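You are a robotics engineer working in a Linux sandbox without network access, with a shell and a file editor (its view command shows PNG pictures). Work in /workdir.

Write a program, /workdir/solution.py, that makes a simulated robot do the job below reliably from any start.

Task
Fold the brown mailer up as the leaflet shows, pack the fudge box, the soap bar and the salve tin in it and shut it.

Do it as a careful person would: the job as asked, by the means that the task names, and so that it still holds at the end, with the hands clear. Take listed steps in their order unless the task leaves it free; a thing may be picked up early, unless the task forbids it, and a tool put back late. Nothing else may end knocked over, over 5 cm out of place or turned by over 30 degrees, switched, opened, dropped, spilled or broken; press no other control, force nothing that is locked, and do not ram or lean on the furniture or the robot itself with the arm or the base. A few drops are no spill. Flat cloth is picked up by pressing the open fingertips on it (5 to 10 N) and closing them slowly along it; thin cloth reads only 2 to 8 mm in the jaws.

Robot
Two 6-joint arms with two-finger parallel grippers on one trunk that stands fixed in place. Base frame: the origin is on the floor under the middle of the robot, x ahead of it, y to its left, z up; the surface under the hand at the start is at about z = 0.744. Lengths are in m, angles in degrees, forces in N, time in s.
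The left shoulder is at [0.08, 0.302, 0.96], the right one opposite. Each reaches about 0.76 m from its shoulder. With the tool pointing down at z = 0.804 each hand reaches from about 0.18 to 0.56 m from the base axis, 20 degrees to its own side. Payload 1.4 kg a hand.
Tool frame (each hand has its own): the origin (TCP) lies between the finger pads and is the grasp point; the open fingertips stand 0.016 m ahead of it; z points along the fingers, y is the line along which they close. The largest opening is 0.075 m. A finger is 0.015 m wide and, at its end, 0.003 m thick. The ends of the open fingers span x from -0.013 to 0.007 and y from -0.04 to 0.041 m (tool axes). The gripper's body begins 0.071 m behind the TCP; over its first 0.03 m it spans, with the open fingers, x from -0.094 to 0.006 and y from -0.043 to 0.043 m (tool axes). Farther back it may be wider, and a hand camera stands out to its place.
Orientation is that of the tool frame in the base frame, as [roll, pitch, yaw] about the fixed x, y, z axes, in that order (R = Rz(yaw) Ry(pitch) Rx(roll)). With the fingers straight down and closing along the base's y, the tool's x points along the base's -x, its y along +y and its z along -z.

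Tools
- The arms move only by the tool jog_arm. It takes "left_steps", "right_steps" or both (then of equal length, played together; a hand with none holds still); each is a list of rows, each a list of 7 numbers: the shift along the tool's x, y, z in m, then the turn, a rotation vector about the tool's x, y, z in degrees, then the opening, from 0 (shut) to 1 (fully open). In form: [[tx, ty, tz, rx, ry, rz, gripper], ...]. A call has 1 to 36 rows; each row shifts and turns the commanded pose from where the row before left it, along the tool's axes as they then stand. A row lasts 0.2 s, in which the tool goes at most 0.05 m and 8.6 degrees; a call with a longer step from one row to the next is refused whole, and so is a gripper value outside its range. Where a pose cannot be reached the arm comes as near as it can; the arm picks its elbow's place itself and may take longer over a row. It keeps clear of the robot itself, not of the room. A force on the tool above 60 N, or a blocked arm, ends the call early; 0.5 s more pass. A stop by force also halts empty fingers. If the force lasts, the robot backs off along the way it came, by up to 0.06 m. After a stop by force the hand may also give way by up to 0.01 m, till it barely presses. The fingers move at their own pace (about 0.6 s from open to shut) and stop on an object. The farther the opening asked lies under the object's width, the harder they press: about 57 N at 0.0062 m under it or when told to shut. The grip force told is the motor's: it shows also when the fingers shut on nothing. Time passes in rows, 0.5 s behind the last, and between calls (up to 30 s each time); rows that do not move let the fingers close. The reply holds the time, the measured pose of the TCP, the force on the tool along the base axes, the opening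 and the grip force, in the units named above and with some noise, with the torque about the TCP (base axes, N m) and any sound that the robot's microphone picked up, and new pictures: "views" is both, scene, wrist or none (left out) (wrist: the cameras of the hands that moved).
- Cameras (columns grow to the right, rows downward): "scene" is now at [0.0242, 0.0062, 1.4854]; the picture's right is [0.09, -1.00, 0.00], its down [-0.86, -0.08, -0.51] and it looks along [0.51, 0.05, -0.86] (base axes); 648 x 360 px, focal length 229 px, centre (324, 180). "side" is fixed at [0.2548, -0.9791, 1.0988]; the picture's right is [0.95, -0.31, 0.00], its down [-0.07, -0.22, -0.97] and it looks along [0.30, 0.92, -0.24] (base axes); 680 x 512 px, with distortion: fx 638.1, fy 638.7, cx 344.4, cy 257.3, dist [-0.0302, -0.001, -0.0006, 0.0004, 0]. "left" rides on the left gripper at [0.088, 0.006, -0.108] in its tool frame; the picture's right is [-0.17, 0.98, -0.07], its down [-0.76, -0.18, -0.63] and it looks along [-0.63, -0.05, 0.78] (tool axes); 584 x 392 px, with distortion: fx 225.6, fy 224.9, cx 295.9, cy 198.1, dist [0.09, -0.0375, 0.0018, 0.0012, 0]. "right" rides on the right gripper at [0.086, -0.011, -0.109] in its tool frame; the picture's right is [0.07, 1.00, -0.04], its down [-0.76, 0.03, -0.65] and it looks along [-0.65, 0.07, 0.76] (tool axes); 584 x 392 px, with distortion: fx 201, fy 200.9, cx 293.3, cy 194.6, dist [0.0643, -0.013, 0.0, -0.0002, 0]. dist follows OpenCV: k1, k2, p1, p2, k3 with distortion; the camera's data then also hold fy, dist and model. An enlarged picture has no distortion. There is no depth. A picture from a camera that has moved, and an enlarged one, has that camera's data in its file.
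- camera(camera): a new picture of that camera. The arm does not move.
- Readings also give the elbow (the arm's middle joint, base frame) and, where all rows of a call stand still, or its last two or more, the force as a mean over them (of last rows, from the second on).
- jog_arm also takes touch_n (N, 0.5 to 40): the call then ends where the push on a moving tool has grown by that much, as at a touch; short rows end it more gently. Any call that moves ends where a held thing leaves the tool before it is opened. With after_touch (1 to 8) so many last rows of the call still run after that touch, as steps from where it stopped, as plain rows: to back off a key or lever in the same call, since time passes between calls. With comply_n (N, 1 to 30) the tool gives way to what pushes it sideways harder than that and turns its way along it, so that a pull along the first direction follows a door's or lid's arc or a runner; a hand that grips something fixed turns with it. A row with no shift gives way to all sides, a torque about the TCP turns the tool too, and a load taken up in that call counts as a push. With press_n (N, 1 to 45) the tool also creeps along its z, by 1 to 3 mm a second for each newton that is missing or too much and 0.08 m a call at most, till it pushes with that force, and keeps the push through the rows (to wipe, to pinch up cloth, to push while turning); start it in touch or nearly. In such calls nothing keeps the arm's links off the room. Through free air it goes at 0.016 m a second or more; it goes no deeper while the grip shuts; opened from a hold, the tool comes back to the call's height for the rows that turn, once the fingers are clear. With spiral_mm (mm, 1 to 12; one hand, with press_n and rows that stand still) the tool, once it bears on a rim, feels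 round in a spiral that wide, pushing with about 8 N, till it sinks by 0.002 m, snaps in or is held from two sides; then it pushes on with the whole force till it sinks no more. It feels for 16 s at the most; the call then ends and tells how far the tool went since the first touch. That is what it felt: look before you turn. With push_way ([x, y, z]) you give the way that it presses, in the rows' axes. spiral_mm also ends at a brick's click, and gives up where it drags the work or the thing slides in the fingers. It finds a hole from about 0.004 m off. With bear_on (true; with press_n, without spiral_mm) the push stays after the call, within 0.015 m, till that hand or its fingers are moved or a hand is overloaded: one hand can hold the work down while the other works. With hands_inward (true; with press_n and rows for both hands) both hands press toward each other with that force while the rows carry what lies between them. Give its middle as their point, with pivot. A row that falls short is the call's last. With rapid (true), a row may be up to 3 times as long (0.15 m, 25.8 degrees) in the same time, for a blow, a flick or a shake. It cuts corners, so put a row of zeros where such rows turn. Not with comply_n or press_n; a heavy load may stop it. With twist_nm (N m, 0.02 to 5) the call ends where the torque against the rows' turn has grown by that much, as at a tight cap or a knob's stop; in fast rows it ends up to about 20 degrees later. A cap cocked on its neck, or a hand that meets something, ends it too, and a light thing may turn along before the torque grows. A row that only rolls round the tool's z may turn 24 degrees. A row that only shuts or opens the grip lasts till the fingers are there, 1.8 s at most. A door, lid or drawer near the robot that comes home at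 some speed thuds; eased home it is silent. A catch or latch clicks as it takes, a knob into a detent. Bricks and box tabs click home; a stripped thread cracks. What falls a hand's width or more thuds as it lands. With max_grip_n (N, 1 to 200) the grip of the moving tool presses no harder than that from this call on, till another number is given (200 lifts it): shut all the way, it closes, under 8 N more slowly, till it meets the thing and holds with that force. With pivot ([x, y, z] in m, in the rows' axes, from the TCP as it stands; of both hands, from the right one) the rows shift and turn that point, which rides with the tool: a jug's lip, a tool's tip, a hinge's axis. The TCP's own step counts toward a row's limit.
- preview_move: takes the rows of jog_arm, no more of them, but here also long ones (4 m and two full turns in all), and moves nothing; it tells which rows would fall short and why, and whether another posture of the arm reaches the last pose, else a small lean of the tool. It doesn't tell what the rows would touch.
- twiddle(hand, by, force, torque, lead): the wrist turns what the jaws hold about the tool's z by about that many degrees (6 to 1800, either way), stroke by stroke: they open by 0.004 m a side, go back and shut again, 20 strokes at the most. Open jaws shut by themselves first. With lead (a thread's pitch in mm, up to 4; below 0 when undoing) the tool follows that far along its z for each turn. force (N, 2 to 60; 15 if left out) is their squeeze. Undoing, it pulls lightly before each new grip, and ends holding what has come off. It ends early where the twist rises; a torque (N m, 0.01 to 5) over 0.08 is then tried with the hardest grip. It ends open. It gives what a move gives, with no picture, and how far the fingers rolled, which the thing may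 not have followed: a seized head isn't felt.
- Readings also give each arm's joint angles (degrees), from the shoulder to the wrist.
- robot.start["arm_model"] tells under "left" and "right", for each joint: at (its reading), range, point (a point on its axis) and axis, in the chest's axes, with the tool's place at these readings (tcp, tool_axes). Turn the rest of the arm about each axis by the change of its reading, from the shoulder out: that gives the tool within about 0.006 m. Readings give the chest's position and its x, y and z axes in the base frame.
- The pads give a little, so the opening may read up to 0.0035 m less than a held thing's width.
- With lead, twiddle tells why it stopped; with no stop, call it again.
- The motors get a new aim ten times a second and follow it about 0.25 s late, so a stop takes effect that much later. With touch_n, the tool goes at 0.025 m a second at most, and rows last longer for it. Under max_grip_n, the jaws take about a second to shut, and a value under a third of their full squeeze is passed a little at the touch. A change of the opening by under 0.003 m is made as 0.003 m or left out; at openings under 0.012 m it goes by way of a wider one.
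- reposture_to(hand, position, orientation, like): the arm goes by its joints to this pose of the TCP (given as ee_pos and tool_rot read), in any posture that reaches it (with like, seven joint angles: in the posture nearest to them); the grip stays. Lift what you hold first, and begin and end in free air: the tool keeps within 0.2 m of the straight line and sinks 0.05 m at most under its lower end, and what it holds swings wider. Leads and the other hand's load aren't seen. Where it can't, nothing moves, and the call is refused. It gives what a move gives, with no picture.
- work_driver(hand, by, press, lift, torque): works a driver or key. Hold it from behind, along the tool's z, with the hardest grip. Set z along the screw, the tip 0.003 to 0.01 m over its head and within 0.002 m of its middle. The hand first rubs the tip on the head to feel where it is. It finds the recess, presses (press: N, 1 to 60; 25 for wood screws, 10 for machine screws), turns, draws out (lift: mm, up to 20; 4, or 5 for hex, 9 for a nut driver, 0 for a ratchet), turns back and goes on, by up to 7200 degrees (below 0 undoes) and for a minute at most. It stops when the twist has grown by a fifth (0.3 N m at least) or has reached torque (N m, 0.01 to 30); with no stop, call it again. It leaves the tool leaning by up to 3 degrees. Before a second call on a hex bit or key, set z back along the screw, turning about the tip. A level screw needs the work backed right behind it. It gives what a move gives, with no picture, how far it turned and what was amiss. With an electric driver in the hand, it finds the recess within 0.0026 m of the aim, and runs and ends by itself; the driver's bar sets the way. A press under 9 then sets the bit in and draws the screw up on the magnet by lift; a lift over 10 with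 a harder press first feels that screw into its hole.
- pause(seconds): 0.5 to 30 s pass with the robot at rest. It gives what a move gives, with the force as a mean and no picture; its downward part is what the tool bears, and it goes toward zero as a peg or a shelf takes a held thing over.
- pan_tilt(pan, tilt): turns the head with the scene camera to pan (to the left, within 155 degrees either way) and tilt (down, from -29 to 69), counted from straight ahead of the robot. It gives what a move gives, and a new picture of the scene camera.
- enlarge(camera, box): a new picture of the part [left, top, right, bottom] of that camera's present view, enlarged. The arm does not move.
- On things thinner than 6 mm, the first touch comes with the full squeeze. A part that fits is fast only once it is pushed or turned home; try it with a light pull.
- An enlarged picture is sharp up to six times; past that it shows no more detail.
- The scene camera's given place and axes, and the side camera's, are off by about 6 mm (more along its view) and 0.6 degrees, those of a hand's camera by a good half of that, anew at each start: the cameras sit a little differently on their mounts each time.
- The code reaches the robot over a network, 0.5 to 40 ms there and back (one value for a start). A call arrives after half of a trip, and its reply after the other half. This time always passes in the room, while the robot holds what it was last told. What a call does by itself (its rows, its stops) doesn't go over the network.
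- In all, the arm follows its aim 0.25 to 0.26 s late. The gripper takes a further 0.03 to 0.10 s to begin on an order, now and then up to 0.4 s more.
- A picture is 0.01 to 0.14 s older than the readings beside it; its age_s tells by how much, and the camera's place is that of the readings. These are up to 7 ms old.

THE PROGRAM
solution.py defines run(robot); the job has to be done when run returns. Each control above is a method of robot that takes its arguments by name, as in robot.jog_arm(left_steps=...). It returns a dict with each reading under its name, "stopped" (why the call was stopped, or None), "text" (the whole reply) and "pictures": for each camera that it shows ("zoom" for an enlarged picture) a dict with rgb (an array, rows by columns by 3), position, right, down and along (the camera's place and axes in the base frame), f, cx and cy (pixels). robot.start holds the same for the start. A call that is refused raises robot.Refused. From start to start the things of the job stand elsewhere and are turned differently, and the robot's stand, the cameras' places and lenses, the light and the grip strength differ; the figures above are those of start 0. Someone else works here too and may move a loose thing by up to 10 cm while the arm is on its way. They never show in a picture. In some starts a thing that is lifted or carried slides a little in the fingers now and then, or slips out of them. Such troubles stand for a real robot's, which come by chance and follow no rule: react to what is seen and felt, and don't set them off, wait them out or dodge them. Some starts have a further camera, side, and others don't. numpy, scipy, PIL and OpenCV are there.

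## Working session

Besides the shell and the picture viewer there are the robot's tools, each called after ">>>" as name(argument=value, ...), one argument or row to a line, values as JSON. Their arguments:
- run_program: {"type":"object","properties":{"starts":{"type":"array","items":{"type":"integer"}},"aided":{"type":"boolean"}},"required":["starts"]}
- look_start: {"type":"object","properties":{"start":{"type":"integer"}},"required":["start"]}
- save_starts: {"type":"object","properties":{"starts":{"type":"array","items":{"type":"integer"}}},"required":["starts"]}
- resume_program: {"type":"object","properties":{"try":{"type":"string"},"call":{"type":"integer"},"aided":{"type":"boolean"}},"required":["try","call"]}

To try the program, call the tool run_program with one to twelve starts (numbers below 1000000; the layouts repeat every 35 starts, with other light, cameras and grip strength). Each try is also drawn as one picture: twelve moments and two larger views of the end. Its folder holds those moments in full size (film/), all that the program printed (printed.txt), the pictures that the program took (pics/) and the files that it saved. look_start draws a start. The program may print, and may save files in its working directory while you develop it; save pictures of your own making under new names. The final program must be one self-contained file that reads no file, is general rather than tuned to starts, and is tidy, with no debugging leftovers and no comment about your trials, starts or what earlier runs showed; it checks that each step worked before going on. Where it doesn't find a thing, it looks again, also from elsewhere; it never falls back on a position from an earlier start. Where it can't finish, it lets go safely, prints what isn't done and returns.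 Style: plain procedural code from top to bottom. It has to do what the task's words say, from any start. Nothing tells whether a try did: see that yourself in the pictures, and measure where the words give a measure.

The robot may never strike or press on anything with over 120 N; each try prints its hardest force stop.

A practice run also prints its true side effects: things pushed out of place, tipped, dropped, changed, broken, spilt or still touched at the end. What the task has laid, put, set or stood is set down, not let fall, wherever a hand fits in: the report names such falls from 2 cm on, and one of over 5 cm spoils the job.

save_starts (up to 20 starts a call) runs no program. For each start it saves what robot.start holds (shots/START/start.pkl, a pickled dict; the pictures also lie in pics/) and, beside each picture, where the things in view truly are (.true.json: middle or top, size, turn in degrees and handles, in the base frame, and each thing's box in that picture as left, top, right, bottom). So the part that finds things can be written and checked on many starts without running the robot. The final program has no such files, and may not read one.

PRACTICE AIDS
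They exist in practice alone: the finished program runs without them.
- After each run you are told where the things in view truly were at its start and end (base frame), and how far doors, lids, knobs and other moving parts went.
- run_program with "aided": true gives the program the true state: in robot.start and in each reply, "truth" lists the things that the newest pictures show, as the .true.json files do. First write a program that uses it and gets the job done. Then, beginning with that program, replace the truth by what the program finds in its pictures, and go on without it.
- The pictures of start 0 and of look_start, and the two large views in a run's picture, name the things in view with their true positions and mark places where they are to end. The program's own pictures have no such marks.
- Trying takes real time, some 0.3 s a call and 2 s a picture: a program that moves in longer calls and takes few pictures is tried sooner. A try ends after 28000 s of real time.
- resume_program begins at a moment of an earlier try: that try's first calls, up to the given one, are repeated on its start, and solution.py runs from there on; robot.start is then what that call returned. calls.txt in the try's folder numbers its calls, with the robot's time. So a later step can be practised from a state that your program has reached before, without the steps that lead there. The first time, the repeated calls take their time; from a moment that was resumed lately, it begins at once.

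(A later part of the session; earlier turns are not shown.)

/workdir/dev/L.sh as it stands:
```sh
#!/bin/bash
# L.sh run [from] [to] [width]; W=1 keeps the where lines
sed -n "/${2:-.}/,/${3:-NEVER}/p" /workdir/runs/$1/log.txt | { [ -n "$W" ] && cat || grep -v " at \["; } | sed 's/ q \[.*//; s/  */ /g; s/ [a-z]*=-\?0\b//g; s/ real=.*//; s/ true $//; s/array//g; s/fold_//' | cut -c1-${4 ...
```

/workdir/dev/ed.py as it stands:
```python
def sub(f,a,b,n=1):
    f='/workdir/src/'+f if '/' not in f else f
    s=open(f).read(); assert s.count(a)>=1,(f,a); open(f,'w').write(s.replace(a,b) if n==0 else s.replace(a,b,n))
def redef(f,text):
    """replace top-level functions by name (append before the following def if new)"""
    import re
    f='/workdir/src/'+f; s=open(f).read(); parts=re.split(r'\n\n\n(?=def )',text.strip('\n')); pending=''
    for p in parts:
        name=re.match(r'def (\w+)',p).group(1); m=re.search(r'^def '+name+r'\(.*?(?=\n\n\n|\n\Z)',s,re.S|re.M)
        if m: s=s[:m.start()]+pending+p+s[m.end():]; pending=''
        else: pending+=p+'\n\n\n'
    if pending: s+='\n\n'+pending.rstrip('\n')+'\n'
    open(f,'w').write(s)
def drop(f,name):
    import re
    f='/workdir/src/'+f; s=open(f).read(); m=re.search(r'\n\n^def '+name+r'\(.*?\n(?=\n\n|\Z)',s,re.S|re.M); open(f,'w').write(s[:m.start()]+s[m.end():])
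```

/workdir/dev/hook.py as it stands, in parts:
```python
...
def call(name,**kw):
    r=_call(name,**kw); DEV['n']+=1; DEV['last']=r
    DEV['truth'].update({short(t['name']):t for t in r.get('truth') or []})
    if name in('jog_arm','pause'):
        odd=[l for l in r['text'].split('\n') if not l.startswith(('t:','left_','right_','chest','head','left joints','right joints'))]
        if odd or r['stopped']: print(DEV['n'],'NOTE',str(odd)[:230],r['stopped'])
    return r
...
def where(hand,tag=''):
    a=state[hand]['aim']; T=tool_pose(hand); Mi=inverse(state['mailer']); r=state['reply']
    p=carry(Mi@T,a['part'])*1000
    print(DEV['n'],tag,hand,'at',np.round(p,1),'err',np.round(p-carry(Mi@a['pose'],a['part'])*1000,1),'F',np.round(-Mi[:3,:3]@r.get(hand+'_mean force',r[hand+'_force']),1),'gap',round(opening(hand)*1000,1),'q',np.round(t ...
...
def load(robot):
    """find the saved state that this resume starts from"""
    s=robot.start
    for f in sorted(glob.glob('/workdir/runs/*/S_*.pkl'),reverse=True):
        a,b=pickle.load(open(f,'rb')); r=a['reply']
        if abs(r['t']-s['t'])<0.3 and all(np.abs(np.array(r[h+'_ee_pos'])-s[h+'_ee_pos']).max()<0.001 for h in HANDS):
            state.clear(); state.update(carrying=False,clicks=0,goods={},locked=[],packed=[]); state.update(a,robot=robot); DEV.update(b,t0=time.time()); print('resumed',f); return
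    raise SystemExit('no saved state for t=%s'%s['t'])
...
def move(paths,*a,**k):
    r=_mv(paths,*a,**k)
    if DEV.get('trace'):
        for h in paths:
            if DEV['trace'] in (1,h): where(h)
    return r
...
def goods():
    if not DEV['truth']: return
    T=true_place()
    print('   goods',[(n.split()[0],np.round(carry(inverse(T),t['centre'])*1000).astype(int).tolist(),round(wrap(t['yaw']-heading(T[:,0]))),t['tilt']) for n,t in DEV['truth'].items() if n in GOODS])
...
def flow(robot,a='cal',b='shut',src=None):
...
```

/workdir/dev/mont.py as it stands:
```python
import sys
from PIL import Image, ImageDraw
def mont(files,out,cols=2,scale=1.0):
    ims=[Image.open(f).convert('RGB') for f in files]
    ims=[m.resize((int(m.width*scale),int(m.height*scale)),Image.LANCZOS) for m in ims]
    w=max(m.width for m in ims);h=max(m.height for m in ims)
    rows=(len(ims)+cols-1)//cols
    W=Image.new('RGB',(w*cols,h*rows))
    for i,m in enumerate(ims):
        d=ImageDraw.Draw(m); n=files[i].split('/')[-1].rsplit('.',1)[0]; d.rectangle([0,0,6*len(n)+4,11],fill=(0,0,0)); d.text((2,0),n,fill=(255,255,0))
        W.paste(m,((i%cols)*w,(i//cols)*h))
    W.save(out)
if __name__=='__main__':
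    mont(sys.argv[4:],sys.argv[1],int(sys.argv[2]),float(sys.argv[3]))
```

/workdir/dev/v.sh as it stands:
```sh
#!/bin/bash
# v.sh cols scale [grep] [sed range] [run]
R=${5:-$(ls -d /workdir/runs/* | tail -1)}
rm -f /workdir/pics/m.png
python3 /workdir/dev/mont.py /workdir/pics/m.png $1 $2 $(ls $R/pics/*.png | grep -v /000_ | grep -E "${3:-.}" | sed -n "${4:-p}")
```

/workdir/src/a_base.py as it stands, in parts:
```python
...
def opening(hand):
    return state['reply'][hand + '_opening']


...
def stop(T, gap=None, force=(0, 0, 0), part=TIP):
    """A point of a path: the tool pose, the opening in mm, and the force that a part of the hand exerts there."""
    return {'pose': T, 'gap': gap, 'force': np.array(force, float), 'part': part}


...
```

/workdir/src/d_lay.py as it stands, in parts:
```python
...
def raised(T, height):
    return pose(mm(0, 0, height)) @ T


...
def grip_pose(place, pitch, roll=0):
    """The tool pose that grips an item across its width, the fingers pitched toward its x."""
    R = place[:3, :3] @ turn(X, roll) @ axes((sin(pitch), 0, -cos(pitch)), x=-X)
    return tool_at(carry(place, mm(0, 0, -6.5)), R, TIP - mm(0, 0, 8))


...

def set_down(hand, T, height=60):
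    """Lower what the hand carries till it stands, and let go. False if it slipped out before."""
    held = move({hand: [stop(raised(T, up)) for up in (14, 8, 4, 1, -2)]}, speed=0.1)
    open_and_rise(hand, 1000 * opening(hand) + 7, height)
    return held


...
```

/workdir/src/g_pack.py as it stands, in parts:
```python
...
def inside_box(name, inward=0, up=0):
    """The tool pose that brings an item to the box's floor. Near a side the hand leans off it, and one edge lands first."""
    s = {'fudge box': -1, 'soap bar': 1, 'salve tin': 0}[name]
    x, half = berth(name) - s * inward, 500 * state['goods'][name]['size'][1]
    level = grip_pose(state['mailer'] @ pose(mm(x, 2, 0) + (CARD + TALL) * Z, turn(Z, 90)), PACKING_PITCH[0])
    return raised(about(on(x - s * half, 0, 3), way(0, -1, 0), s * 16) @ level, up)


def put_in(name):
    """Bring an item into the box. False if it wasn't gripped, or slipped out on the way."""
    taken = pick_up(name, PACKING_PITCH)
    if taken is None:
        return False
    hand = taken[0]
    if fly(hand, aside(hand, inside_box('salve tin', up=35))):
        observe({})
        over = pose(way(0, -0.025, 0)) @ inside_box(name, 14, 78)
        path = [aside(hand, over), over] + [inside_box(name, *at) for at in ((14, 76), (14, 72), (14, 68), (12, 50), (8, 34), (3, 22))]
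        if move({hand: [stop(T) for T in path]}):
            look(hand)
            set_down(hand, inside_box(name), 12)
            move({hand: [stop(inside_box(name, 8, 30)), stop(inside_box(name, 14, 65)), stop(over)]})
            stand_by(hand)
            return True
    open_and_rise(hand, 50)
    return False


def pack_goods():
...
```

```bash
cd /workdir && W=1 dev/L.sh 114_start28 | grep -E "goods|FAIL|NOTE|pack_item|wings"; W=1 dev/L.sh 114_start28 "SAVED wings"; cat > dev/bv.py <<'E'
import pickle,cv2,numpy as np,glob,sys
fs=sorted(sum([glob.glob('/workdir/runs/'+a+'.pkl') for a in sys.argv[1:]],[]))
ims=[cv2.putText(pickle.load(open(f,'rb'))[0][0]['rgb'][:,110:540].copy(),f[14:],(0,12),0,0.45,(255,255,0)) for f in fs]
ims=ims+[0*ims[0]]*(-len(ims)%3)
cv2.imwrite('/workdir/pics/m.png',np.vstack([np.hstack(ims[i:i+3]) for i in range(0,len(ims),3)])[...,::-1])
E
python3 dev/bv.py '114*/B_*'
```

```text
pack_goods 468 t=620 moved 1,-0,0.0 | err -0.5,0.1,0.3 true lwt=83 liw=96
 goods [('fudge', [-53, 5, 13], 91, 0), ('soap', [-419, 147, 9], 158, 0), ('salve', [640, 31, 9], -62, 0)]
pack_goods 492 t=643 moved 1,1,0.0 | err -0.9,0.0,0.2 true lwt=83 liw=96
 goods [('fudge', [-53, 4, 13], 90, 0), ('soap', [54, 8, 12], 90, 0), ('salve', [639, 29, 9], -63, 0)]
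pack_goods 516 t=667 moved 0,0,0.0 | err -0.1,-0.1,-0.1 true lwt=83 liw=96
 goods [('fudge', [-58, 6, 13], 87, 0), ('soap', [57, 9, 12], 92, 0), ('salve', [0, -1, 12], 55, 0)]
wings 544 t=696 moved 0,-1,-0.2 rw=91 | err -1.0,-0.5,0.6 true lwt=83 liw=96
wings 576 t=727 moved -1,-2,0.8 lw=93 | err -1.0,-0.7,-0.1 true t=17 lwt=83 liw=96
SAVED wings at call 585 t=734
SAVED wings at call 585 t=734
shut_lid 589 t=740 moved 0,0,0.3 | err -0.2,-0.5,0.2 true t=17 lwt=84 liw=96
592 right at [ -1.6 15.1 159.8] err [-1.6 0.5 -5. ] F [ 0.3 1. -2.4] gap 0.0
 rw=92 bw=90 l=4 t=115 lw=92
shut_lid 599 t=755 moved 0,1,0.0 t=64 | err -0.1,-0.0,0.1 true lwt=84 liw=96
611 right at [-38.9 -37.5 76.3] err [1.1 6.9 3. ] F [-1.3 3.3 -3. ] gap 42.0
 rw=92 bw=89 l=66 t=124 lw=92
617 right at [-37.3 -9. 62.4] err [ 2.7 4.6 -5. ] F [ 0.5 -0.2 -12.6] gap 59.6
 rw=92 bw=91 l=91 t=88 lw=92
shut_lid 625 t=790 moved 0,-1,-0.2 l=90 t=88 | err -0.3,0.3,0.1 true lwt=83 liw=96
side view fw=89 bw=91 l=89 t=88 lfe=90 lbe=90 low=90 lwt=90 liw=90 lw=92 rfe=90 rbe=90 row=90 rwt=90 riw=90 rw=92
 l=91 t=88
 bw=91 l=91 t=88 rwt=88 fw=89 lwt=83
SAVED shut at call 634 t=797
```

View /workdir/pics/m.png

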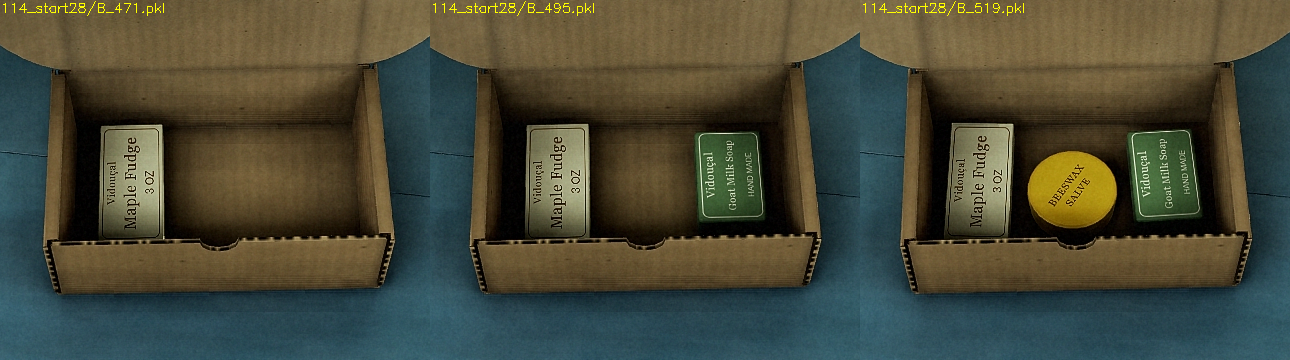

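```bash
cd /workdir; python3 - <<'E'
exec(open('/workdir/dev/ed.py').read())
sub('d_lay.py',"def set_down(hand, T, height=60):","def set_down(hand, T, height=60, slack=8):")
sub('d_lay.py',"1000 * opening(hand) + 7, height","1000 * opening(hand) + slack, height")
sub('g_pack.py',"set_down(hand, inside_box(name), 12)","set_down(hand, inside_box(name), 12, 5 if name == 'salve tin' else 7)")
sub('d_lay.py',"mm(0, 0, -6.5)","mm(0, 0, -5)")
sub('g_pack.py',"mm(x, 2, 0)","mm(x, 1, 0)")
E
cat > solution.py <<'E'
exec(open('/workdir/dev/hook.py').read())
def run(robot):
    flow(robot)
E
cat > dev/S.sh <<'E'
#!/bin/bash
# S.sh 115 : one-screen summary of a batch
for d in /workdir/runs/$1*; do echo "== $(basename $d) $(grep SAVED $d/log.txt | sed 's/SAVED //; s/ at call /@/; s/ t=.*//' | tr '\n' ' ') $(grep SAVED $d/log.txt | tail -1 | sed 's/.* t=/t=/')"; grep -E "NOTE|^Not done" $d/log.txt | grep -v "click" | sed 's/hand out of reach, approached as far as the arm can//; s/(1 is at the shoulder)//' | cut -c1-150 | head -${2:-4}; grep " goods \[" $d/log.txt | tail -1; tail -3 $d/log.txt | grep "^  *bw\|^  *[a-z]*=" | tail -1; done
E
chmod +x dev/S.sh
```

```text
(no output)
```

>>> run_program(
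  starts=[70,71,72,73],
  aided=true,
)

```text
start 70: the program ran to its end; ended at 747 s after 598 calls; force stops 0; side effects: none; picture: runs/115_start70/film.png
truly, at the start (base frame, m): brown mailer middle [0.446, 0.127, 0.745], turned 25.0 degrees; fudge box middle [0.326, 0.448, 0.754], turned 38.0 degrees; brown mailer inside top [0.444, 0.131, 0.747], turned 25.0 degrees; soap bar middle [0.573, 0.342, 0.754], turned -110.0 degrees; salve tin middle [0.327, -0.161, 0.754], turned -31.0 degrees; brown mailer left inner wall middle [0.263, 0.042, 0.745], turned to -0.0 degrees (shut 90.0, open 0.0); brown mailer left wall top middle [0.295, 0.057, 0.745], turned to -0.0 degrees (shut 90.0, open 0.0); brown mailer left outer wall middle [0.327, 0.072, 0.745], turned to -0.0 degrees (shut 90.0, open 0.0); brown mailer left front ear middle [0.374, -0.006, 0.745], turned to -0.0 degrees (shut 90.0, open 0.0); brown mailer left back ear middle [0.298, 0.158, 0.745], turned to 0.0 degrees (shut 90.0, open 0.0); brown mailer left lid wing middle [0.268, 0.245, 0.745], turned to 0.0 degrees (shut 90.0, open 0.0); brown mailer lid middle [0.369, 0.292, 0.745], turned to -0.0 degrees (shut 90.0, open 0.0); brown mailer back wall middle [0.407, 0.21, 0.745], turned to -0.0 degrees (shut 90.0, open 0.0); brown mailer tuck flap middle [0.333, 0.37, 0.745], turned to -0.0 degrees (shut 90.0, open 0.0); brown mailer front wall middle [0.484, 0.044, 0.745], turned to 0.0 degrees (shut 90.0, open 0.0); brown mailer right lid wing middle [0.47, 0.339, 0.745], turned to 0.0 degrees (shut 90.0, open 0.0)
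truly, at the end (base frame, m): brown mailer middle [0.376, -0.301, 0.745], turned -127.0 degrees; fudge box middle [0.414, -0.254, 0.757], turned -41.0 degrees; brown mailer inside top [0.379, -0.304, 0.747], turned -127.0 degrees; soap bar middle [0.341, -0.356, 0.757], turned 146.0 degrees; salve tin middle [0.378, -0.301, 0.757], turned -107.0 degrees; brown mailer right lid wing middle [0.329, -0.374, 0.844], turned to 91.9 degrees (shut 90.0, open 0.0); brown mailer right wall top middle [0.318, -0.377, 0.811], turned to 89.1 degrees (shut 90.0, open 0.0); brown mailer right outer wall middle [0.316, -0.38, 0.778], turned to 89.6 degrees (shut 90.0, open 0.0); brown mailer right inner wall middle [0.321, -0.374, 0.779], turned to 90.3 degrees (shut 90.0, open 0.0); brown mailer tuck flap middle [0.349, -0.281, 0.898], turned to 68.7 degrees (shut 90.0, open 0.0); brown mailer lid middle [0.398, -0.318, 0.858], turned to 35.4 degrees (shut 90.0, open 0.0); brown mailer back wall middle [0.423, -0.337, 0.778], turned to 89.3 degrees (shut 90.0, open 0.0); brown mailer front wall middle [0.329, -0.265, 0.778], turned to 90.0 degrees (shut 90.0, open 0.0)
truly, parts that move: brown mailer left inner wall turns from 90 (shut) to 0 (open) degrees: -0 at the start, -0 to 132.3 on the way, 86.4 at the end; brown mailer left wall top turns from 90 (shut) to 0 (open) degrees: -0 at the start, -0 to 94 on the way, 93 at the end; brown mailer left outer wall turns from 90 (shut) to 0 (open) degrees: -0 at the start, -0 to 90.5 on the way, 90.5 at the end; brown mailer left front ear turns from 90 (shut) to 0 (open) degrees: -0 at the start, -76 to 162.8 on the way, 89.5 at the end; brown mailer left back ear turns from 90 (shut) to 0 (open) degrees: 0 at the start, -54.9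 to 151.7 on the way, 90.9 at the end; brown mailer left lid wing turns from 90 (shut) to 0 (open) degrees: 0 at the start, 0 to 159.1 on the way, 91.5 at the end; brown mailer lid turns from 90 (shut) to 0 (open) degrees: -0 at the start, -8.7 to 76.6 on the way, 35.4 at the end; brown mailer back wall turns from 90 (shut) to 0 (open) degrees: -0 at the start, -0 to 157 on the way, 89.3 at the end
FAILED shut 541 t=685 RuntimeError('the lid does not stay shut') ['shut_lid:126']
  return _methods._mean(a, axis=axis, dtype=dtype,
  ret = ret.dtype.type(ret / rcount)

start 71: the program ran to its end; ended at 672 s after 541 calls; force stops 0; side effects: none; picture: runs/115_start71/film.png
truly, at the start (base frame, m): brown mailer middle [0.45, 0.049, 0.748], turned -72.0 degrees; fudge box middle [0.422, 0.408, 0.757], turned -104.0 degrees; brown mailer inside top [0.454, 0.05, 0.749], turned -72.0 degrees; soap bar middle [0.419, -0.222, 0.756], turned -16.0 degrees; salve tin middle [0.624, 0.47, 0.757], turned -161.0 degrees; brown mailer front wall middle [0.363, 0.02, 0.748], turned to 0.0 degrees (shut 90.0, open 0.0); brown mailer right front ear middle [0.402, -0.095, 0.748], turned to -0.0 degrees (shut 90.0, open 0.0); brown mailer left front ear middle [0.326, 0.135, 0.748], turned to -0.0 degrees (shut 90.0, open 0.0); brown mailer right outer wall middle [0.491, -0.076, 0.748], turned to -0.0 degrees (shut 90.0, open 0.0); brown mailer left outer wall middle [0.409, 0.173, 0.748], turned to -0.0 degrees (shut 90.0, open 0.0); brown mailer right wall top middle [0.502, -0.11, 0.748], turned to 0.0 degrees (shut 90.0, open 0.0); brown mailer right inner wall middle [0.513, -0.143, 0.748], turned to 0.0 degrees (shut 90.0, open 0.0); brown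 mailer left wall top middle [0.397, 0.207, 0.748], turned to 0.0 degrees (shut 90.0, open 0.0); brown mailer back wall middle [0.537, 0.078, 0.748], turned to -0.0 degrees (shut 90.0, open 0.0); brown mailer left inner wall middle [0.386, 0.241, 0.748], turned to 0.0 degrees (shut 90.0, open 0.0); brown mailer right back ear middle [0.574, -0.038, 0.748], turned to 0.0 degrees (shut 90.0, open 0.0)
truly, at the end (base frame, m): salve tin middle [0.405, 0.012, 0.76], turned -140.0 degrees
truly, parts that move: brown mailer front wall turns from 90 (shut) to 0 (open) degrees: 0 at the start, 0 to 160.1 on the way, 89.2 at the end; brown mailer right front ear turns from 90 (shut) to 0 (open) degrees: -0 at the start, -74.5 to 156.4 on the way, 89.5 at the end; brown mailer left front ear turns from 90 (shut) to 0 (open) degrees: -0 at the start, -74.5 to 158.5 on the way, 89.8 at the end; brown mailer right outer wall turns from 90 (shut) to 0 (open) degrees: -0 at the start, -0 to 90.4 on the way, 89.6 at the end; brown mailer left outer wall turns from 90 (shut) to 0 (open) degrees: -0 at the start, -0.6 to 90.5 on the way, 89.6 at the end; brown mailer right wall top turns from 90 (shut) to 0 (open) degrees: 0 at the start, -0.4 to 94.7 on the way, 88.3 at the end; brown mailer right inner wall turns from 90 (shut) to 0 (open) degrees: 0 at the start, 0 to 110.7 on the way, 91.1 at the end; brown mailer left wall top turns from 90 (shut) to 0 (open) degrees: 0 at the start, 0 to 85.8 on the way, 84.7 at the end

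start 72: the program ran to its end; ended at 698 s after 543 calls; force stops 0; side effects: none; picture: runs/115_start72/film.png
truly, at the start (base frame, m): brown mailer middle [0.411, 0.211, 0.751], turned -48.0 degrees; fudge box middle [0.379, 0.506, 0.759], turned -49.0 degrees; brown mailer inside top [0.414, 0.214, 0.753], turned -48.0 degrees; soap bar middle [0.653, 0.499, 0.759], turned 147.0 degrees; salve tin middle [0.404, -0.213, 0.758], turned -163.0 degrees; brown mailer left inner wall middle [0.276, 0.362, 0.751], turned to 0.0 degrees (shut 90.0, open 0.0); brown mailer left wall top middle [0.3, 0.336, 0.751], turned to -0.0 degrees (shut 90.0, open 0.0); brown mailer left outer wall middle [0.324, 0.309, 0.751], turned to -0.0 degrees (shut 90.0, open 0.0); brown mailer left front ear middle [0.263, 0.241, 0.751], turned to -0.0 degrees (shut 90.0, open 0.0); brown mailer left back ear middle [0.397, 0.362, 0.751], turned to 0.0 degrees (shut 90.0, open 0.0); brown mailer front wall middle [0.343, 0.15, 0.751], turned to 0.0 degrees (shut 90.0, open 0.0); brown mailer right front ear middle [0.425, 0.061, 0.751], turned to -0.0 degrees (shut 90.0, open 0.0); brown mailer left lid wing middle [0.473, 0.416, 0.751], turned to 0.0 degrees (shut 90.0, open 0.0); brown mailer back wall middle [0.479, 0.272, 0.751], turned to -0.0 degrees (shut 90.0, open 0.0); brown mailer right outer wall middle [0.498, 0.114, 0.751], turned to -0.0 degrees (shut 90.0, open 0.0); brown mailer right wall top middle [0.522, 0.087, 0.751], turned to 0.0 degrees (shut 90.0, open 0.0)
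truly, at the end (base frame, m): soap bar middle [0.405, -0.054, 0.762], turned -178.0 degrees; salve tin middle [0.41, 0.003, 0.761], turned -92.0 degrees
truly, parts that move: brown mailer left inner wall turns from 90 (shut) to 0 (open) degrees: 0 at the start, 0 to 112.9 on the way, 91.7 at the end; brown mailer left wall top turns from 90 (shut) to 0 (open) degrees: -0 at the start, -0 to 88.8 on the way, 87.7 at the end; brown mailer left outer wall turns from 90 (shut) to 0 (open) degrees: -0 at the start, -0 to 90.4 on the way, 89.6 at the end; brown mailer left front ear turns from 90 (shut) to 0 (open) degrees: -0 at the start, -74.7 to 156.7 on the way, 89.5 at the end; brown mailer left back ear turns from 90 (shut) to 0 (open) degrees: 0 at the start, -72.3 to 152.4 on the way, 89.5 at the end; brown mailer front wall turns from 90 (shut) to 0 (open) degrees: 0 at the start, 0 to 160.3 on the way, 89.2 at the end; brown mailer right front ear turns from 90 (shut) to 0 (open) degrees: -0 at the start, -74.7 to 156.8 on the way, 89.5 at the end; brown mailer left lid wing turns from 90 (shut) to 0 (open) degrees: 0 at the start, 0 to 157.2 on the way, 90.5 at the end

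start 73: the program ran to its end; ended at 748 s after 595 calls; force stops 2, the hardest at 107 N; side effects: none; picture: runs/115_start73/film.png
truly, at the start (base frame, m): brown mailer middle [0.461, 0.042, 0.746], turned -37.0 degrees; fudge box middle [0.306, 0.292, 0.754], turned -124.0 degrees; brown mailer inside top [0.463, 0.045, 0.748], turned -37.0 degrees; soap bar middle [0.461, -0.218, 0.754], turned 106.0 degrees; salve tin middle [0.421, 0.283, 0.755], turned 140.0 degrees; brown mailer left front ear middle [0.31, 0.042, 0.746], turned to -0.0 degrees (shut 90.0, open 0.0); brown mailer front wall middle [0.406, -0.032, 0.746], turned to 0.0 degrees (shut 90.0, open 0.0); brown mailer left inner wall middle [0.299, 0.162, 0.746], turned to 0.0 degrees (shut 90.0, open 0.0); brown mailer left wall top middle [0.327, 0.141, 0.746], turned to 0.0 degrees (shut 90.0, open 0.0); brown mailer left outer wall middle [0.356, 0.12, 0.746], turned to -0.0 degrees (shut 90.0, open 0.0); brown mailer left back ear middle [0.417, 0.186, 0.746], turned to 0.0 degrees (shut 90.0, open 0.0); brown mailer right front ear middle [0.504, -0.103, 0.746], turned to -0.0 degrees (shut 90.0, open 0.0); brown mailer left lid wing middle [0.48, 0.254, 0.746], turned to 0.0 degrees (shut 90.0, open 0.0); brown mailer right outer wall middle [0.566, -0.037, 0.746], turned to -0.0 degrees (shut 90.0, open 0.0); brown mailer back wall middle [0.516, 0.115, 0.746], turned to -0.0 degrees (shut 90.0, open 0.0); brown mailer right wall top middle [0.595, -0.058, 0.746], turned to 0.0 degrees (shut 90.0, open 0.0)
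truly, at the end (base frame, m): brown mailer middle [0.407, 0.001, 0.746], turned -96.0 degrees; fudge box middle [0.414, 0.059, 0.757], turned 175.0 degrees; soap bar middle [0.412, -0.058, 0.757], turned -180.0 degrees; salve tin middle [0.414, 0.003, 0.758], turned 91.0 degrees
truly, parts that move: brown mailer left front ear turns from 90 (shut) to 0 (open) degrees: -0 at the start, -75.3 to 157.9 on the way, 90.1 at the end; brown mailer front wall turns from 90 (shut) to 0 (open) degrees: 0 at the start, 0 to 160.4 on the way, 89.4 at the end; brown mailer left inner wall turns from 90 (shut) to 0 (open) degrees: 0 at the start, 0 to 132.7 on the way, 94.3 at the end; brown mailer left wall top turns from 90 (shut) to 0 (open) degrees: 0 at the start, 0 to 85.4 on the way, 85.1 at the end; brown mailer left outer wall turns from 90 (shut) to 0 (open) degrees: -0 at the start, -0 to 90.5 on the way, 89.6 at the end; brown mailer left back ear turns from 90 (shut) to 0 (open) degrees: 0 at the start, -71.4 to 152 on the way, 89.5 at the end; brown mailer right front ear turns from 90 (shut) to 0 (open) degrees: -0 at the start, -75.3 to 161.8 on the way, 89.5 at the end; brown mailer left lid wing turns from 90 (shut) to 0 (open) degrees: 0 at the start, 0 to 158 on the way, 91.1 at the end
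FAILED shut 550 t=694 RuntimeError('the lid does not stay shut') ['shut_lid:126']
FAILED shut 567 t=715 RuntimeError('an arm was stopped on its way') ['shut_lid:123', 'tuck_in:82', 'travel:27', 'move:52', 'move:267']
FAILED shut 586 t=736 RuntimeError('an arm was stopped on its way') ['shut_lid:123', 'tuck_in:82', 'travel:27', 'move:52', 'move:267']
```

```bash
cd /workdir; dev/S.sh 115
```

```text
== 115_start70 cal@37 clear@68 87 blank [384. -24.] -13.4 | laid@89 front@120 back@159 ears@238 box@358 packed@431 wings@496 shut@598  t=748 real=1344
572 NOTE ['stopped in row 9 (right hand): the held thing left the tool; the commanded pose is now the measured one'] stopped in row 9 (right hand): th
   goods [('fudge', [-58, 2, 13], 88, 0), ('soap', [62, 4, 13], -83, 0), ('salve', [-2, -1, 13], 22, 0)]
     lwt=93 l=35 bw=89 t=69 fw=90 rwt=89
== 115_start71 cal@37 clear@57 84 blank [373. -23.] -15.1 | laid@86 front@117 back@159 ears@238 box@353 packed@426 wings@491 shut@541  t=672 real=1161
   goods [('fudge', [-57, -6, 14], -90, 0), ('soap', [54, 4, 13], 91, 0), ('salve', [-4, 1, 14], -50, 0)]
     fw=89 rwt=88 lwt=85 bw=91 l=91 t=88
== 115_start72 cal@37 clear@66 91 blank [385. -27.] -14.6 | laid@93 front@124 back@160 ears@239 box@354 packed@428 wings@493 shut@543  t=698 real=1163
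   goods [('fudge', [-57, -3, 12], 89, 0), ('soap', [57, 1, 12], -89, 0), ('salve', [0, 7, 11], -3, 0)]
     lwt=88 fw=89 bw=91 rwt=90 l=91 t=88
== 115_start73 cal@37 clear@77 101 blank [384. -30.] -14.2 | laid@103 front@134 back@172 ears@251 box@366 packed@439 wings@504  t=634 real=1058
566 NOTE ['stops so far: 1, the hardest at 107 N', 'stopped in row 17 (right hand): the force on the tool passed its limit at 107 N (the readings are 
570 NOTE ['stops so far: 1, the hardest at 107 N'] None
571 NOTE ['stops so far: 1, the hardest at 107 N'] None
572 NOTE ['stops so far: 1, the hardest at 107 N'] None
   goods [('fudge', [-59, 0, 12], -90, 0), ('soap', [61, 5, 12], -85, 0), ('salve', [-3, 2, 13], -176, 0)]
```

```bash
cd /workdir && for s in 70 71 72 73; do W=1 dev/L.sh 115_start$s "SAVED wings" "FAILED" | sed 's/lfe=.*//' | grep -v NOTE | cut -c1-130; grep "pick " runs/115_start$s/log.txt | tail -3 | sed 's/.*pick//' | tr '\n' ' '; echo; done; ls runs/115_start73/pics | grep png | tail -52 | head -24 | tr '\n' ' '; echo;  ls runs/115_start70/pics | grep png | tail -66 | head -24 | tr '\n' ' '
```

```text
SAVED wings at call 496 t=624
shut_lid 500 t=630 moved 2,0,-0.0 | err 0.5,-0.9,-0.5 true t=17
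503 right at [ -0. 9.7 159.5] err [-0. 1. -3.7] F [ 0.1 0.9 -2.7] gap 0.0
 lw=92 l=7 bw=90 t=113 rw=92
shut_lid 510 t=644 moved 0,-1,0.5 l=1 t=63 | err 0.5,-1.4,-0.0
522 right at [-37.5 -31.5 79.8] err [ 2.5 12.3 5.6] F [ 2. -0.5 -4.5] gap 40.7
 lw=92 l=58 bw=90 t=133 rw=92
528 right at [-41.7 -7.9 78.3] err [-1.7 5.6 10.3] F [ -2.5 0.8 -17.7] gap 60.1
 lw=92 l=77 bw=91 t=100 rw=92
shut_lid 536 t=681 moved 4,1,0.5 l=90 t=88 | err 0.9,-1.2,-0.3 true l=47 t=75
side view fw=91 bw=90 l=49 t=74 
 l=47 t=75
FAILED shut 541 t=685 RuntimeError('the lid does not stay shut') ['shut_lid:126']
 fudge box ('left', 40.7)  soap bar ('left', 45.0)  salve tin ('right', 49.3) 
SAVED wings at call 491 t=607
shut_lid 495 t=613 moved 0,-1,0.5 | err 0.5,-0.6,0.4 true lwt=86 liw=95
499 right at [ -0.7 10.4 161.7] err [-0.7 1.7 -1.8] F [ 0.3 0.9 -2.9] gap 0.0
 bw=90 l=7 lw=93 t=111 rw=92
shut_lid 506 t=628 moved 0,0,-0.3 l=2 t=62 | err 0.3,-0.4,-0.0 true lwt=86 liw=95
518 right at [-37.4 -34.6 81.1] err [2.6 9.2 7. ] F [ 0. 2.2 -4.9] gap 42.0
 bw=90 l=59 lw=93 t=128 rw=92
524 right at [-36.1 -14. 63.2] err [ 3.9 -0.5 -4.8] F [ -0. -0.3 -12. ] gap 59.8
 bw=91 l=91 lw=93 t=88 rw=92
shut_lid 532 t=665 moved 0,-0,-0.3 l=90 t=88 | err 0.5,0.2,-0.0 true lwt=85 liw=95
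side view fw=90 bw=90 l=90 t=89 
 l=91 t=88
 fw=89 rwt=88 lwt=85 bw=91 l=91 t=88
SAVED shut at call 541 t=672
 fudge box ('left', 40.9)  soap bar ('right', 46.5)  salve tin ('left', 48.3) 
SAVED wings at call 493 t=632
shut_lid 497 t=637 moved 0,0,-0.2 | err -0.4,-0.9,0.1
501 right at [ -1.7 9.2 158.6] err [-1.7 0.5 -4.8] F [ 0.1 0.9 -3. ] gap 0.0
 lw=91 bw=90 rw=92 l=8 t=113
shut_lid 508 t=653 moved 0,0,0.0 l=2 t=64 | err -0.3,-0.8,0.1
520 right at [-39.3 -39.8 75.3] err [0.7 4. 1.1] F [ 1.4 3.4 -3. ] gap 41.8
 lw=90 bw=90 rw=92 l=66 t=123
526 right at [-37.2 -10.8 62.5] err [ 2.8 2.7 -5.5] F [ -0.4 -0.5 -13.6] gap 59.6
 lw=90 bw=91 rw=91 l=91 t=88
shut_lid 534 t=691 moved 0,0,0.3 l=90 t=88 | err -0.3,0.4,0.4
side view fw=90 bw=90 l=90 t=88 
 l=91 t=88
 lwt=88 fw=89 bw=91 rwt=90 l=91 t=88
SAVED shut at call 543 t=698
 fudge box ('left', 44.2)  soap bar ('left', 43.6)  salve tin ('right', 52.6) 
SAVED wings at call 504 t=634
shut_lid 508 t=639 moved 0,0,0.0 | err -0.4,-0.0,0.0 true lwt=84 liw=95 rwt=87
512 right at [ 0.4 12.5 161.3] err [ 0.4 3.7 -1.9] F [-0.1 0.8 -3.2] gap 0.0
 lw=91 bw=90 l=7 t=112 rw=93
shut_lid 519 t=655 moved 0,0,0.3 l=2 t=62 | err -0.3,0.0,0.3 true lwt=84 liw=95 rwt=87
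531 right at [-38.7 -39.1 77.6] err [1.3 4.8 3.5] F [-0.7 3.8 -4. ] gap 41.8
 lw=91 bw=90 l=65 t=123 rw=92
537 right at [-37.6 -10.7 76.5] err [2.4 2.7 8.5] F [ -3.1 2.9 -18. ] gap 60.0
 lw=91 bw=91 l=78 t=99 rw=93
shut_lid 545 t=691 moved 0,0,-0.2 l=90 t=88 | err -0.6,0.6,0.2 true l=78 t=99 lwt=84 liw=95 rwt=87
side view fw=90 bw=90 l=79 t=97 
 l=78 t=99
FAILED shut 550 t=694 RuntimeError('the lid does not stay shut') ['shut_lid:126']
 fudge box ('left', 43.8)  soap bar ('right', 45.5)  salve tin ('left', 50.2) 
494_scene.png 499_scene.png 500_zoom.png 501_scene.png 504_zoom.png 505_side.png 506_scene.png 508_zoom.png 509_side.png 510_scene.png 512_zoom.png 513_side.png 514_scene.png 517_scene.png 518_zoom.png 519_scene.png 524_scene.png 525_zoom.png 526_scene.png 530_scene.png 531_zoom.png 532_scene.png 536_zoom.png 537_side.png 
490_scene.png 495_scene.png 496_zoom.png 497_scene.png 500_zoom.png 501_side.png 502_scene.png 504_zoom.png 505_side.png 506_scene.png 508_zoom.png 509_side.png 510_scene.png 513_scene.png 514_zoom.png 515_scene.png 520_scene.png 521_zoom.png 522_scene.png 526_scene.png 527_zoom.png 528_scene.png 531_zoom.png 532_side.png 
```

```bash
cd /workdir && for s in 70 71 72 73; do W=1 dev/L.sh 115_start$s "SAVED box" "SAVED packed" | grep -E "goods \[| at \[" | sed "s/, ('[a-z]*', \[-\?[0-9]\{3\}[^)]*)//g; s/F \[.*gap/gap/" | paste - - | cut -c1-190; echo; done; python3 dev/bv.py '115_start7[03]/B_*'
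```

```text
370 left at [-50.4 4.5 35.7] err [-0.6 -1.1 -3.2] gap 40.7	 goods [('fudge', [-54, 1, 13], 90, 0)]
394 left at [44.8 1.7 33.8] err [-3.6 -3.9 -5.7] gap 45.0	 goods [('fudge', [-55, 2, 13], 90, 0), ('soap', [51, 1, 13], -90, 0)]
418 right at [-1.3 4.9 31.1] err [ 0.8 -0.7 -2.3] gap 49.3	 goods [('fudge', [-58, 2, 13], 88, 0), ('soap', [62, 4, 13], -83, 0), ('salve', [-2, -1, 13], 22, 0)]

365 left at [-52.1 1. 32.4] err [-1.8 -4.6 -6.5] gap 40.9	 goods [('fudge', [-57, -6, 14], -90, 0)]
389 right at [49.3 1.4 34.5] err [ 1.1 -4.2 -5.1] gap 46.5	 goods [('fudge', [-56, -6, 13], -90, 0), ('soap', [53, 4, 12], 90, 0)]
413 left at [-3.8 2.3 30.8] err [-1. -3.3 -2.6] gap 48.3	 goods [('fudge', [-57, -6, 14], -90, 0), ('soap', [54, 4, 13], 91, 0), ('salve', [-4, 1, 14], -50, 0)]

367 left at [-51.9 2.2 35.8] err [-2.4 -3.4 -3.5] gap 44.2	 goods [('fudge', [-57, -3, 12], 89, 0)]
391 left at [46.7 -0. 32.5] err [-3.9 -5.6 -6.7] gap 43.6	 goods [('fudge', [-57, -3, 12], 89, 0), ('soap', [50, 1, 12], -91, 0)]
415 right at [ 1.3 3.7 29.5] err [ 1. -1.9 -3.9] gap 52.6	 goods [('fudge', [-57, -3, 12], 89, 0), ('soap', [57, 1, 12], -89, 0), ('salve', [0, 7, 11], -3, 0)]

378 left at [-54.9 0.6 33.6] err [-4.6 -4.9 -5.7] gap 43.8	 goods [('fudge', [-59, 0, 12], -90, 0)]
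402 right at [50.3 6.2 38.3] err [ 0.8 0.6 -1.2] gap 45.5	 goods [('fudge', [-58, 0, 12], -91, 0), ('soap', [53, 4, 12], -90, 0)]
426 left at [-4.4 3.2 29.4] err [-3.6 -2.3 -4.1] gap 50.2	 goods [('fudge', [-59, 0, 12], -90, 0), ('soap', [61, 5, 12], -85, 0), ('salve', [-3, 2, 13], -176, 0)]
```

View /workdir/pics/m.png

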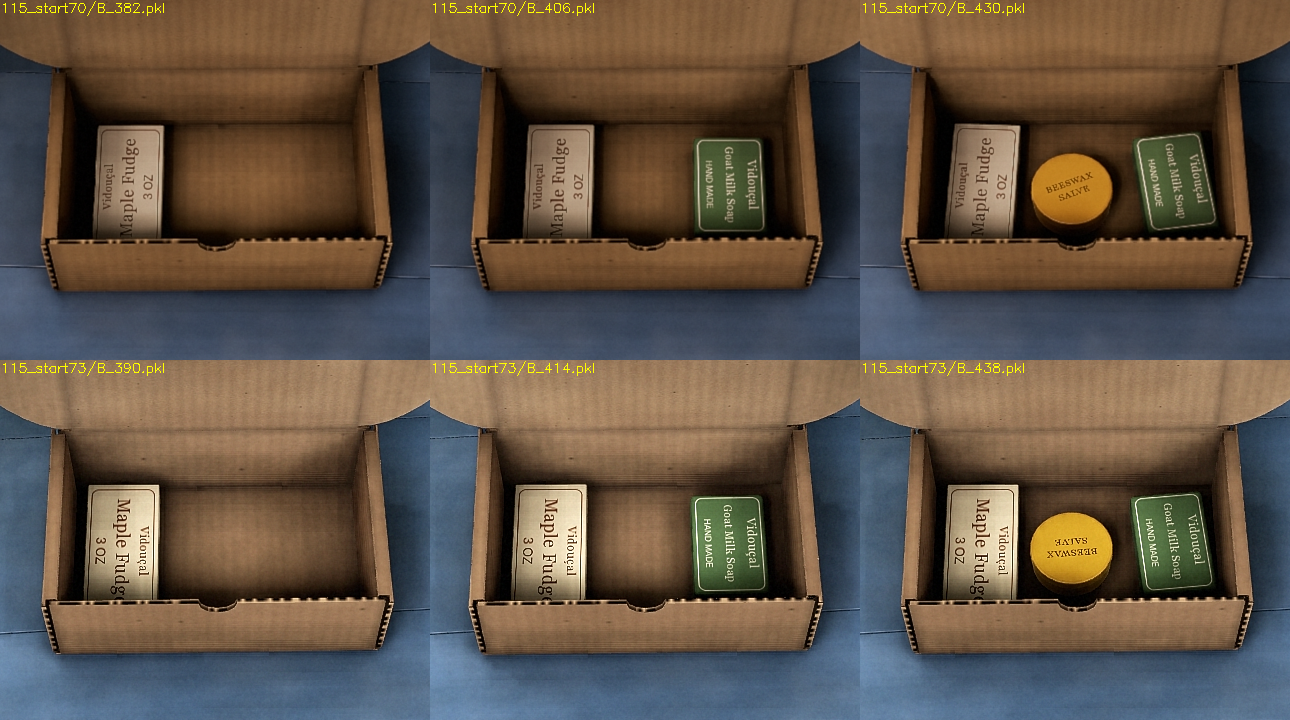

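```bash
cd /workdir && cat > solution.py <<'E'
exec(open('/workdir/dev/hook.py').read())
def set_down(hand,T,height=60,slack=8):
    def show(): where(hand); goods(); call('camera',camera=hand)
    move({hand: [stop(raised(T, up)) for up in (14, 8, 4, 1, -2)]}, speed=0.1); show()
    gap=1000*opening(hand)+slack; state['carrying']=None; T=state[hand]['aim']['pose']
    move({hand: [stop(T, gap)] * 4}, speed=0.12, max_grip_n=200); show()
    move({hand: [stop(raised(T, 10)), stop(raised(T, height))]}, speed=0.12); show()
    return True
def go():
    state['packed'].pop(); pack_goods()
_STEPS=_STEPS[:7]+((go,'go'),)
def run(robot):
    flow(robot,'packed','packed',src='115_start70/S_packed')
E
```

```text
(no output)
```

>>> resume_program(
  try="115_start70",
  call=406,
  aided=true,
)

```text
start 70: the program ran to its end; ended at 561 s after 35 calls; force stops 0; side effects: none; picture: runs/116_start70/film.png
truly, at the start (base frame, m): brown mailer middle [0.446, 0.127, 0.745], turned 25.0 degrees; fudge box middle [0.326, 0.448, 0.754], turned 38.0 degrees; brown mailer inside top [0.444, 0.131, 0.747], turned 25.0 degrees; soap bar middle [0.573, 0.342, 0.754], turned -110.0 degrees; salve tin middle [0.327, -0.161, 0.754], turned -31.0 degrees; brown mailer left inner wall middle [0.263, 0.042, 0.745], turned to -0.0 degrees (shut 90.0, open 0.0); brown mailer left wall top middle [0.295, 0.057, 0.745], turned to -0.0 degrees (shut 90.0, open 0.0); brown mailer left outer wall middle [0.327, 0.072, 0.745], turned to -0.0 degrees (shut 90.0, open 0.0); brown mailer left front ear middle [0.374, -0.006, 0.745], turned to -0.0 degrees (shut 90.0, open 0.0); brown mailer left back ear middle [0.298, 0.158, 0.745], turned to 0.0 degrees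 (shut 90.0, open 0.0); brown mailer left lid wing middle [0.268, 0.245, 0.745], turned to 0.0 degrees (shut 90.0, open 0.0); brown mailer lid middle [0.369, 0.292, 0.745], turned to -0.0 degrees (shut 90.0, open 0.0); brown mailer back wall middle [0.407, 0.21, 0.745], turned to -0.0 degrees (shut 90.0, open 0.0); brown mailer tuck flap middle [0.333, 0.37, 0.745], turned to -0.0 degrees (shut 90.0, open 0.0); brown mailer front wall middle [0.484, 0.044, 0.745], turned to 0.0 degrees (shut 90.0, open 0.0); brown mailer right lid wing middle [0.47, 0.339, 0.745], turned to 0.0 degrees (shut 90.0, open 0.0)
truly, at the end (base frame, m): brown mailer middle [0.422, 0.0, 0.745], turned -90.0 degrees; fudge box middle [0.423, 0.057, 0.757], turned -2.0 degrees; brown mailer inside top [0.426, 0.0, 0.747], turned -90.0 degrees; soap bar middle [0.424, -0.055, 0.757], turned -179.0 degrees; salve tin middle [0.421, 0.002, 0.757], turned -69.0 degrees; brown mailer right wall top middle [0.422, -0.095, 0.811], turned to 89.1 degrees (shut 90.0, open 0.0); brown mailer right lid wing middle [0.482, -0.111, 0.868], turned to 0.1 degrees (shut 90.0, open 0.0); brown mailer right outer wall middle [0.422, -0.098, 0.778], turned to 89.6 degrees (shut 90.0, open 0.0); brown mailer right front ear middle [0.39, -0.095, 0.777], turned to 89.5 degrees (shut 90.0, open 0.0); brown mailer right inner wall middle [0.422, -0.091, 0.779], turned to 90.2 degrees (shut 90.0, open 0.0); brown mailer right back ear middle [0.455, -0.095, 0.777], turned to 89.5 degrees (shut 90.0, open 0.0); brown mailer front wall middle [0.363, 0.0, 0.778], turned to 90.3 degrees (shut 90.0, open 0.0); brown mailer lid middle [0.482, 0.0, 0.868], turned to 0.2 degrees (shut 90.0, open 0.0); brown mailer back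 wall middle [0.481, 0.0, 0.778], turned to 89.4 degrees (shut 90.0, open 0.0); brown mailer tuck flap middle [0.471, 0.0, 0.952], turned to 22.6 degrees (shut 90.0, open 0.0); brown mailer left wall top middle [0.421, 0.095, 0.811], turned to 87.1 degrees (shut 90.0, open 0.0)
truly, parts that move: brown mailer left inner wall turns from 90 (shut) to 0 (open) degrees: -0 at the start, -0 to 132.3 on the way, 92.3 at the end; brown mailer left wall top turns from 90 (shut) to 0 (open) degrees: -0 at the start, -0 to 88.1 on the way, 87.1 at the end; brown mailer left outer wall turns from 90 (shut) to 0 (open) degrees: -0 at the start, -0 to 90.4 on the way, 89.6 at the end; brown mailer left front ear turns from 90 (shut) to 0 (open) degrees: -0 at the start, -76 to 162.8 on the way, 89.5 at the end; brown mailer left back ear turns from 90 (shut) to 0 (open) degrees: 0 at the start, -54.9 to 151.7 on the way, 89.5 at the end; brown mailer left lid wing turns from 90 (shut) to 0 (open) degrees: 0 at the start, 0 to 0.3 on the way, 0.2 at the end; brown mailer lid turns from 90 (shut) to 0 (open) degrees: -0 at the start, -8.7 to 1.9 on the way, 0.2 at the end; brown mailer back wall turns from 90 (shut) to 0 (open) degrees: -0 at the start, -0 to 157 on the way, 89.4 at the end
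```

```bash
cd /workdir && W=1 dev/L.sh 116_start70 pick; dev/v.sh 2 1 right
```

```text
441 t=546 pick salve tin ('right', 49.3)
put_in 444 t=549 moved 0,0,-0.0 | err 1.2,-1.2,0.0 true t=23
446 right at [-1.2 4.7 31.9] err [ 1. -0.9 -1.5] F [-1.2 -0.3 -1.2] gap 49.3
 lwt=87 bw=89 fw=90 row=90 rfe=90 rbe=90 rwt=89 riw=90
450 right at [-2.5 5.3 10.7] err [-0.4 -0.3 1.2] F [ 0.6 -0.1 -0.6] gap 49.3
 goods [('fudge', [-54, 2, 14], 90, 0), ('soap', [53, 1, 14], -90, 0), ('salve', [-2, -1, 14], 21, 0)]
453 right at [-2.3 4.8 8.3] err [-0.1 -0.8 -1.1] F [-1.6 1.5 -0.2] gap 54.4
 goods [('fudge', [-57, 2, 14], 88, 0), ('soap', [55, 2, 14], -89, 0), ('salve', [-2, -1, 14], 21, 0)]
456 right at [-2.3 6.4 22.2] err [-0.2 0.8 0.7] F [ 1.4 -1.8 0.6] gap 54.4
 goods [('fudge', [-57, 2, 13], 88, 0), ('soap', [55, 2, 13], -89, 0), ('salve', [-2, -1, 13], 21, 0)]
pack_goods 462 t=559 moved 0,0,-0.0 | err 1.3,-1.2,0.0 true t=23
 goods [('fudge', [-57, 2, 13], 88, 0), ('soap', [55, 2, 13], -89, 0), ('salve', [-2, -1, 13], 21, 0)]
SAVED packed at call 466 t=561
```

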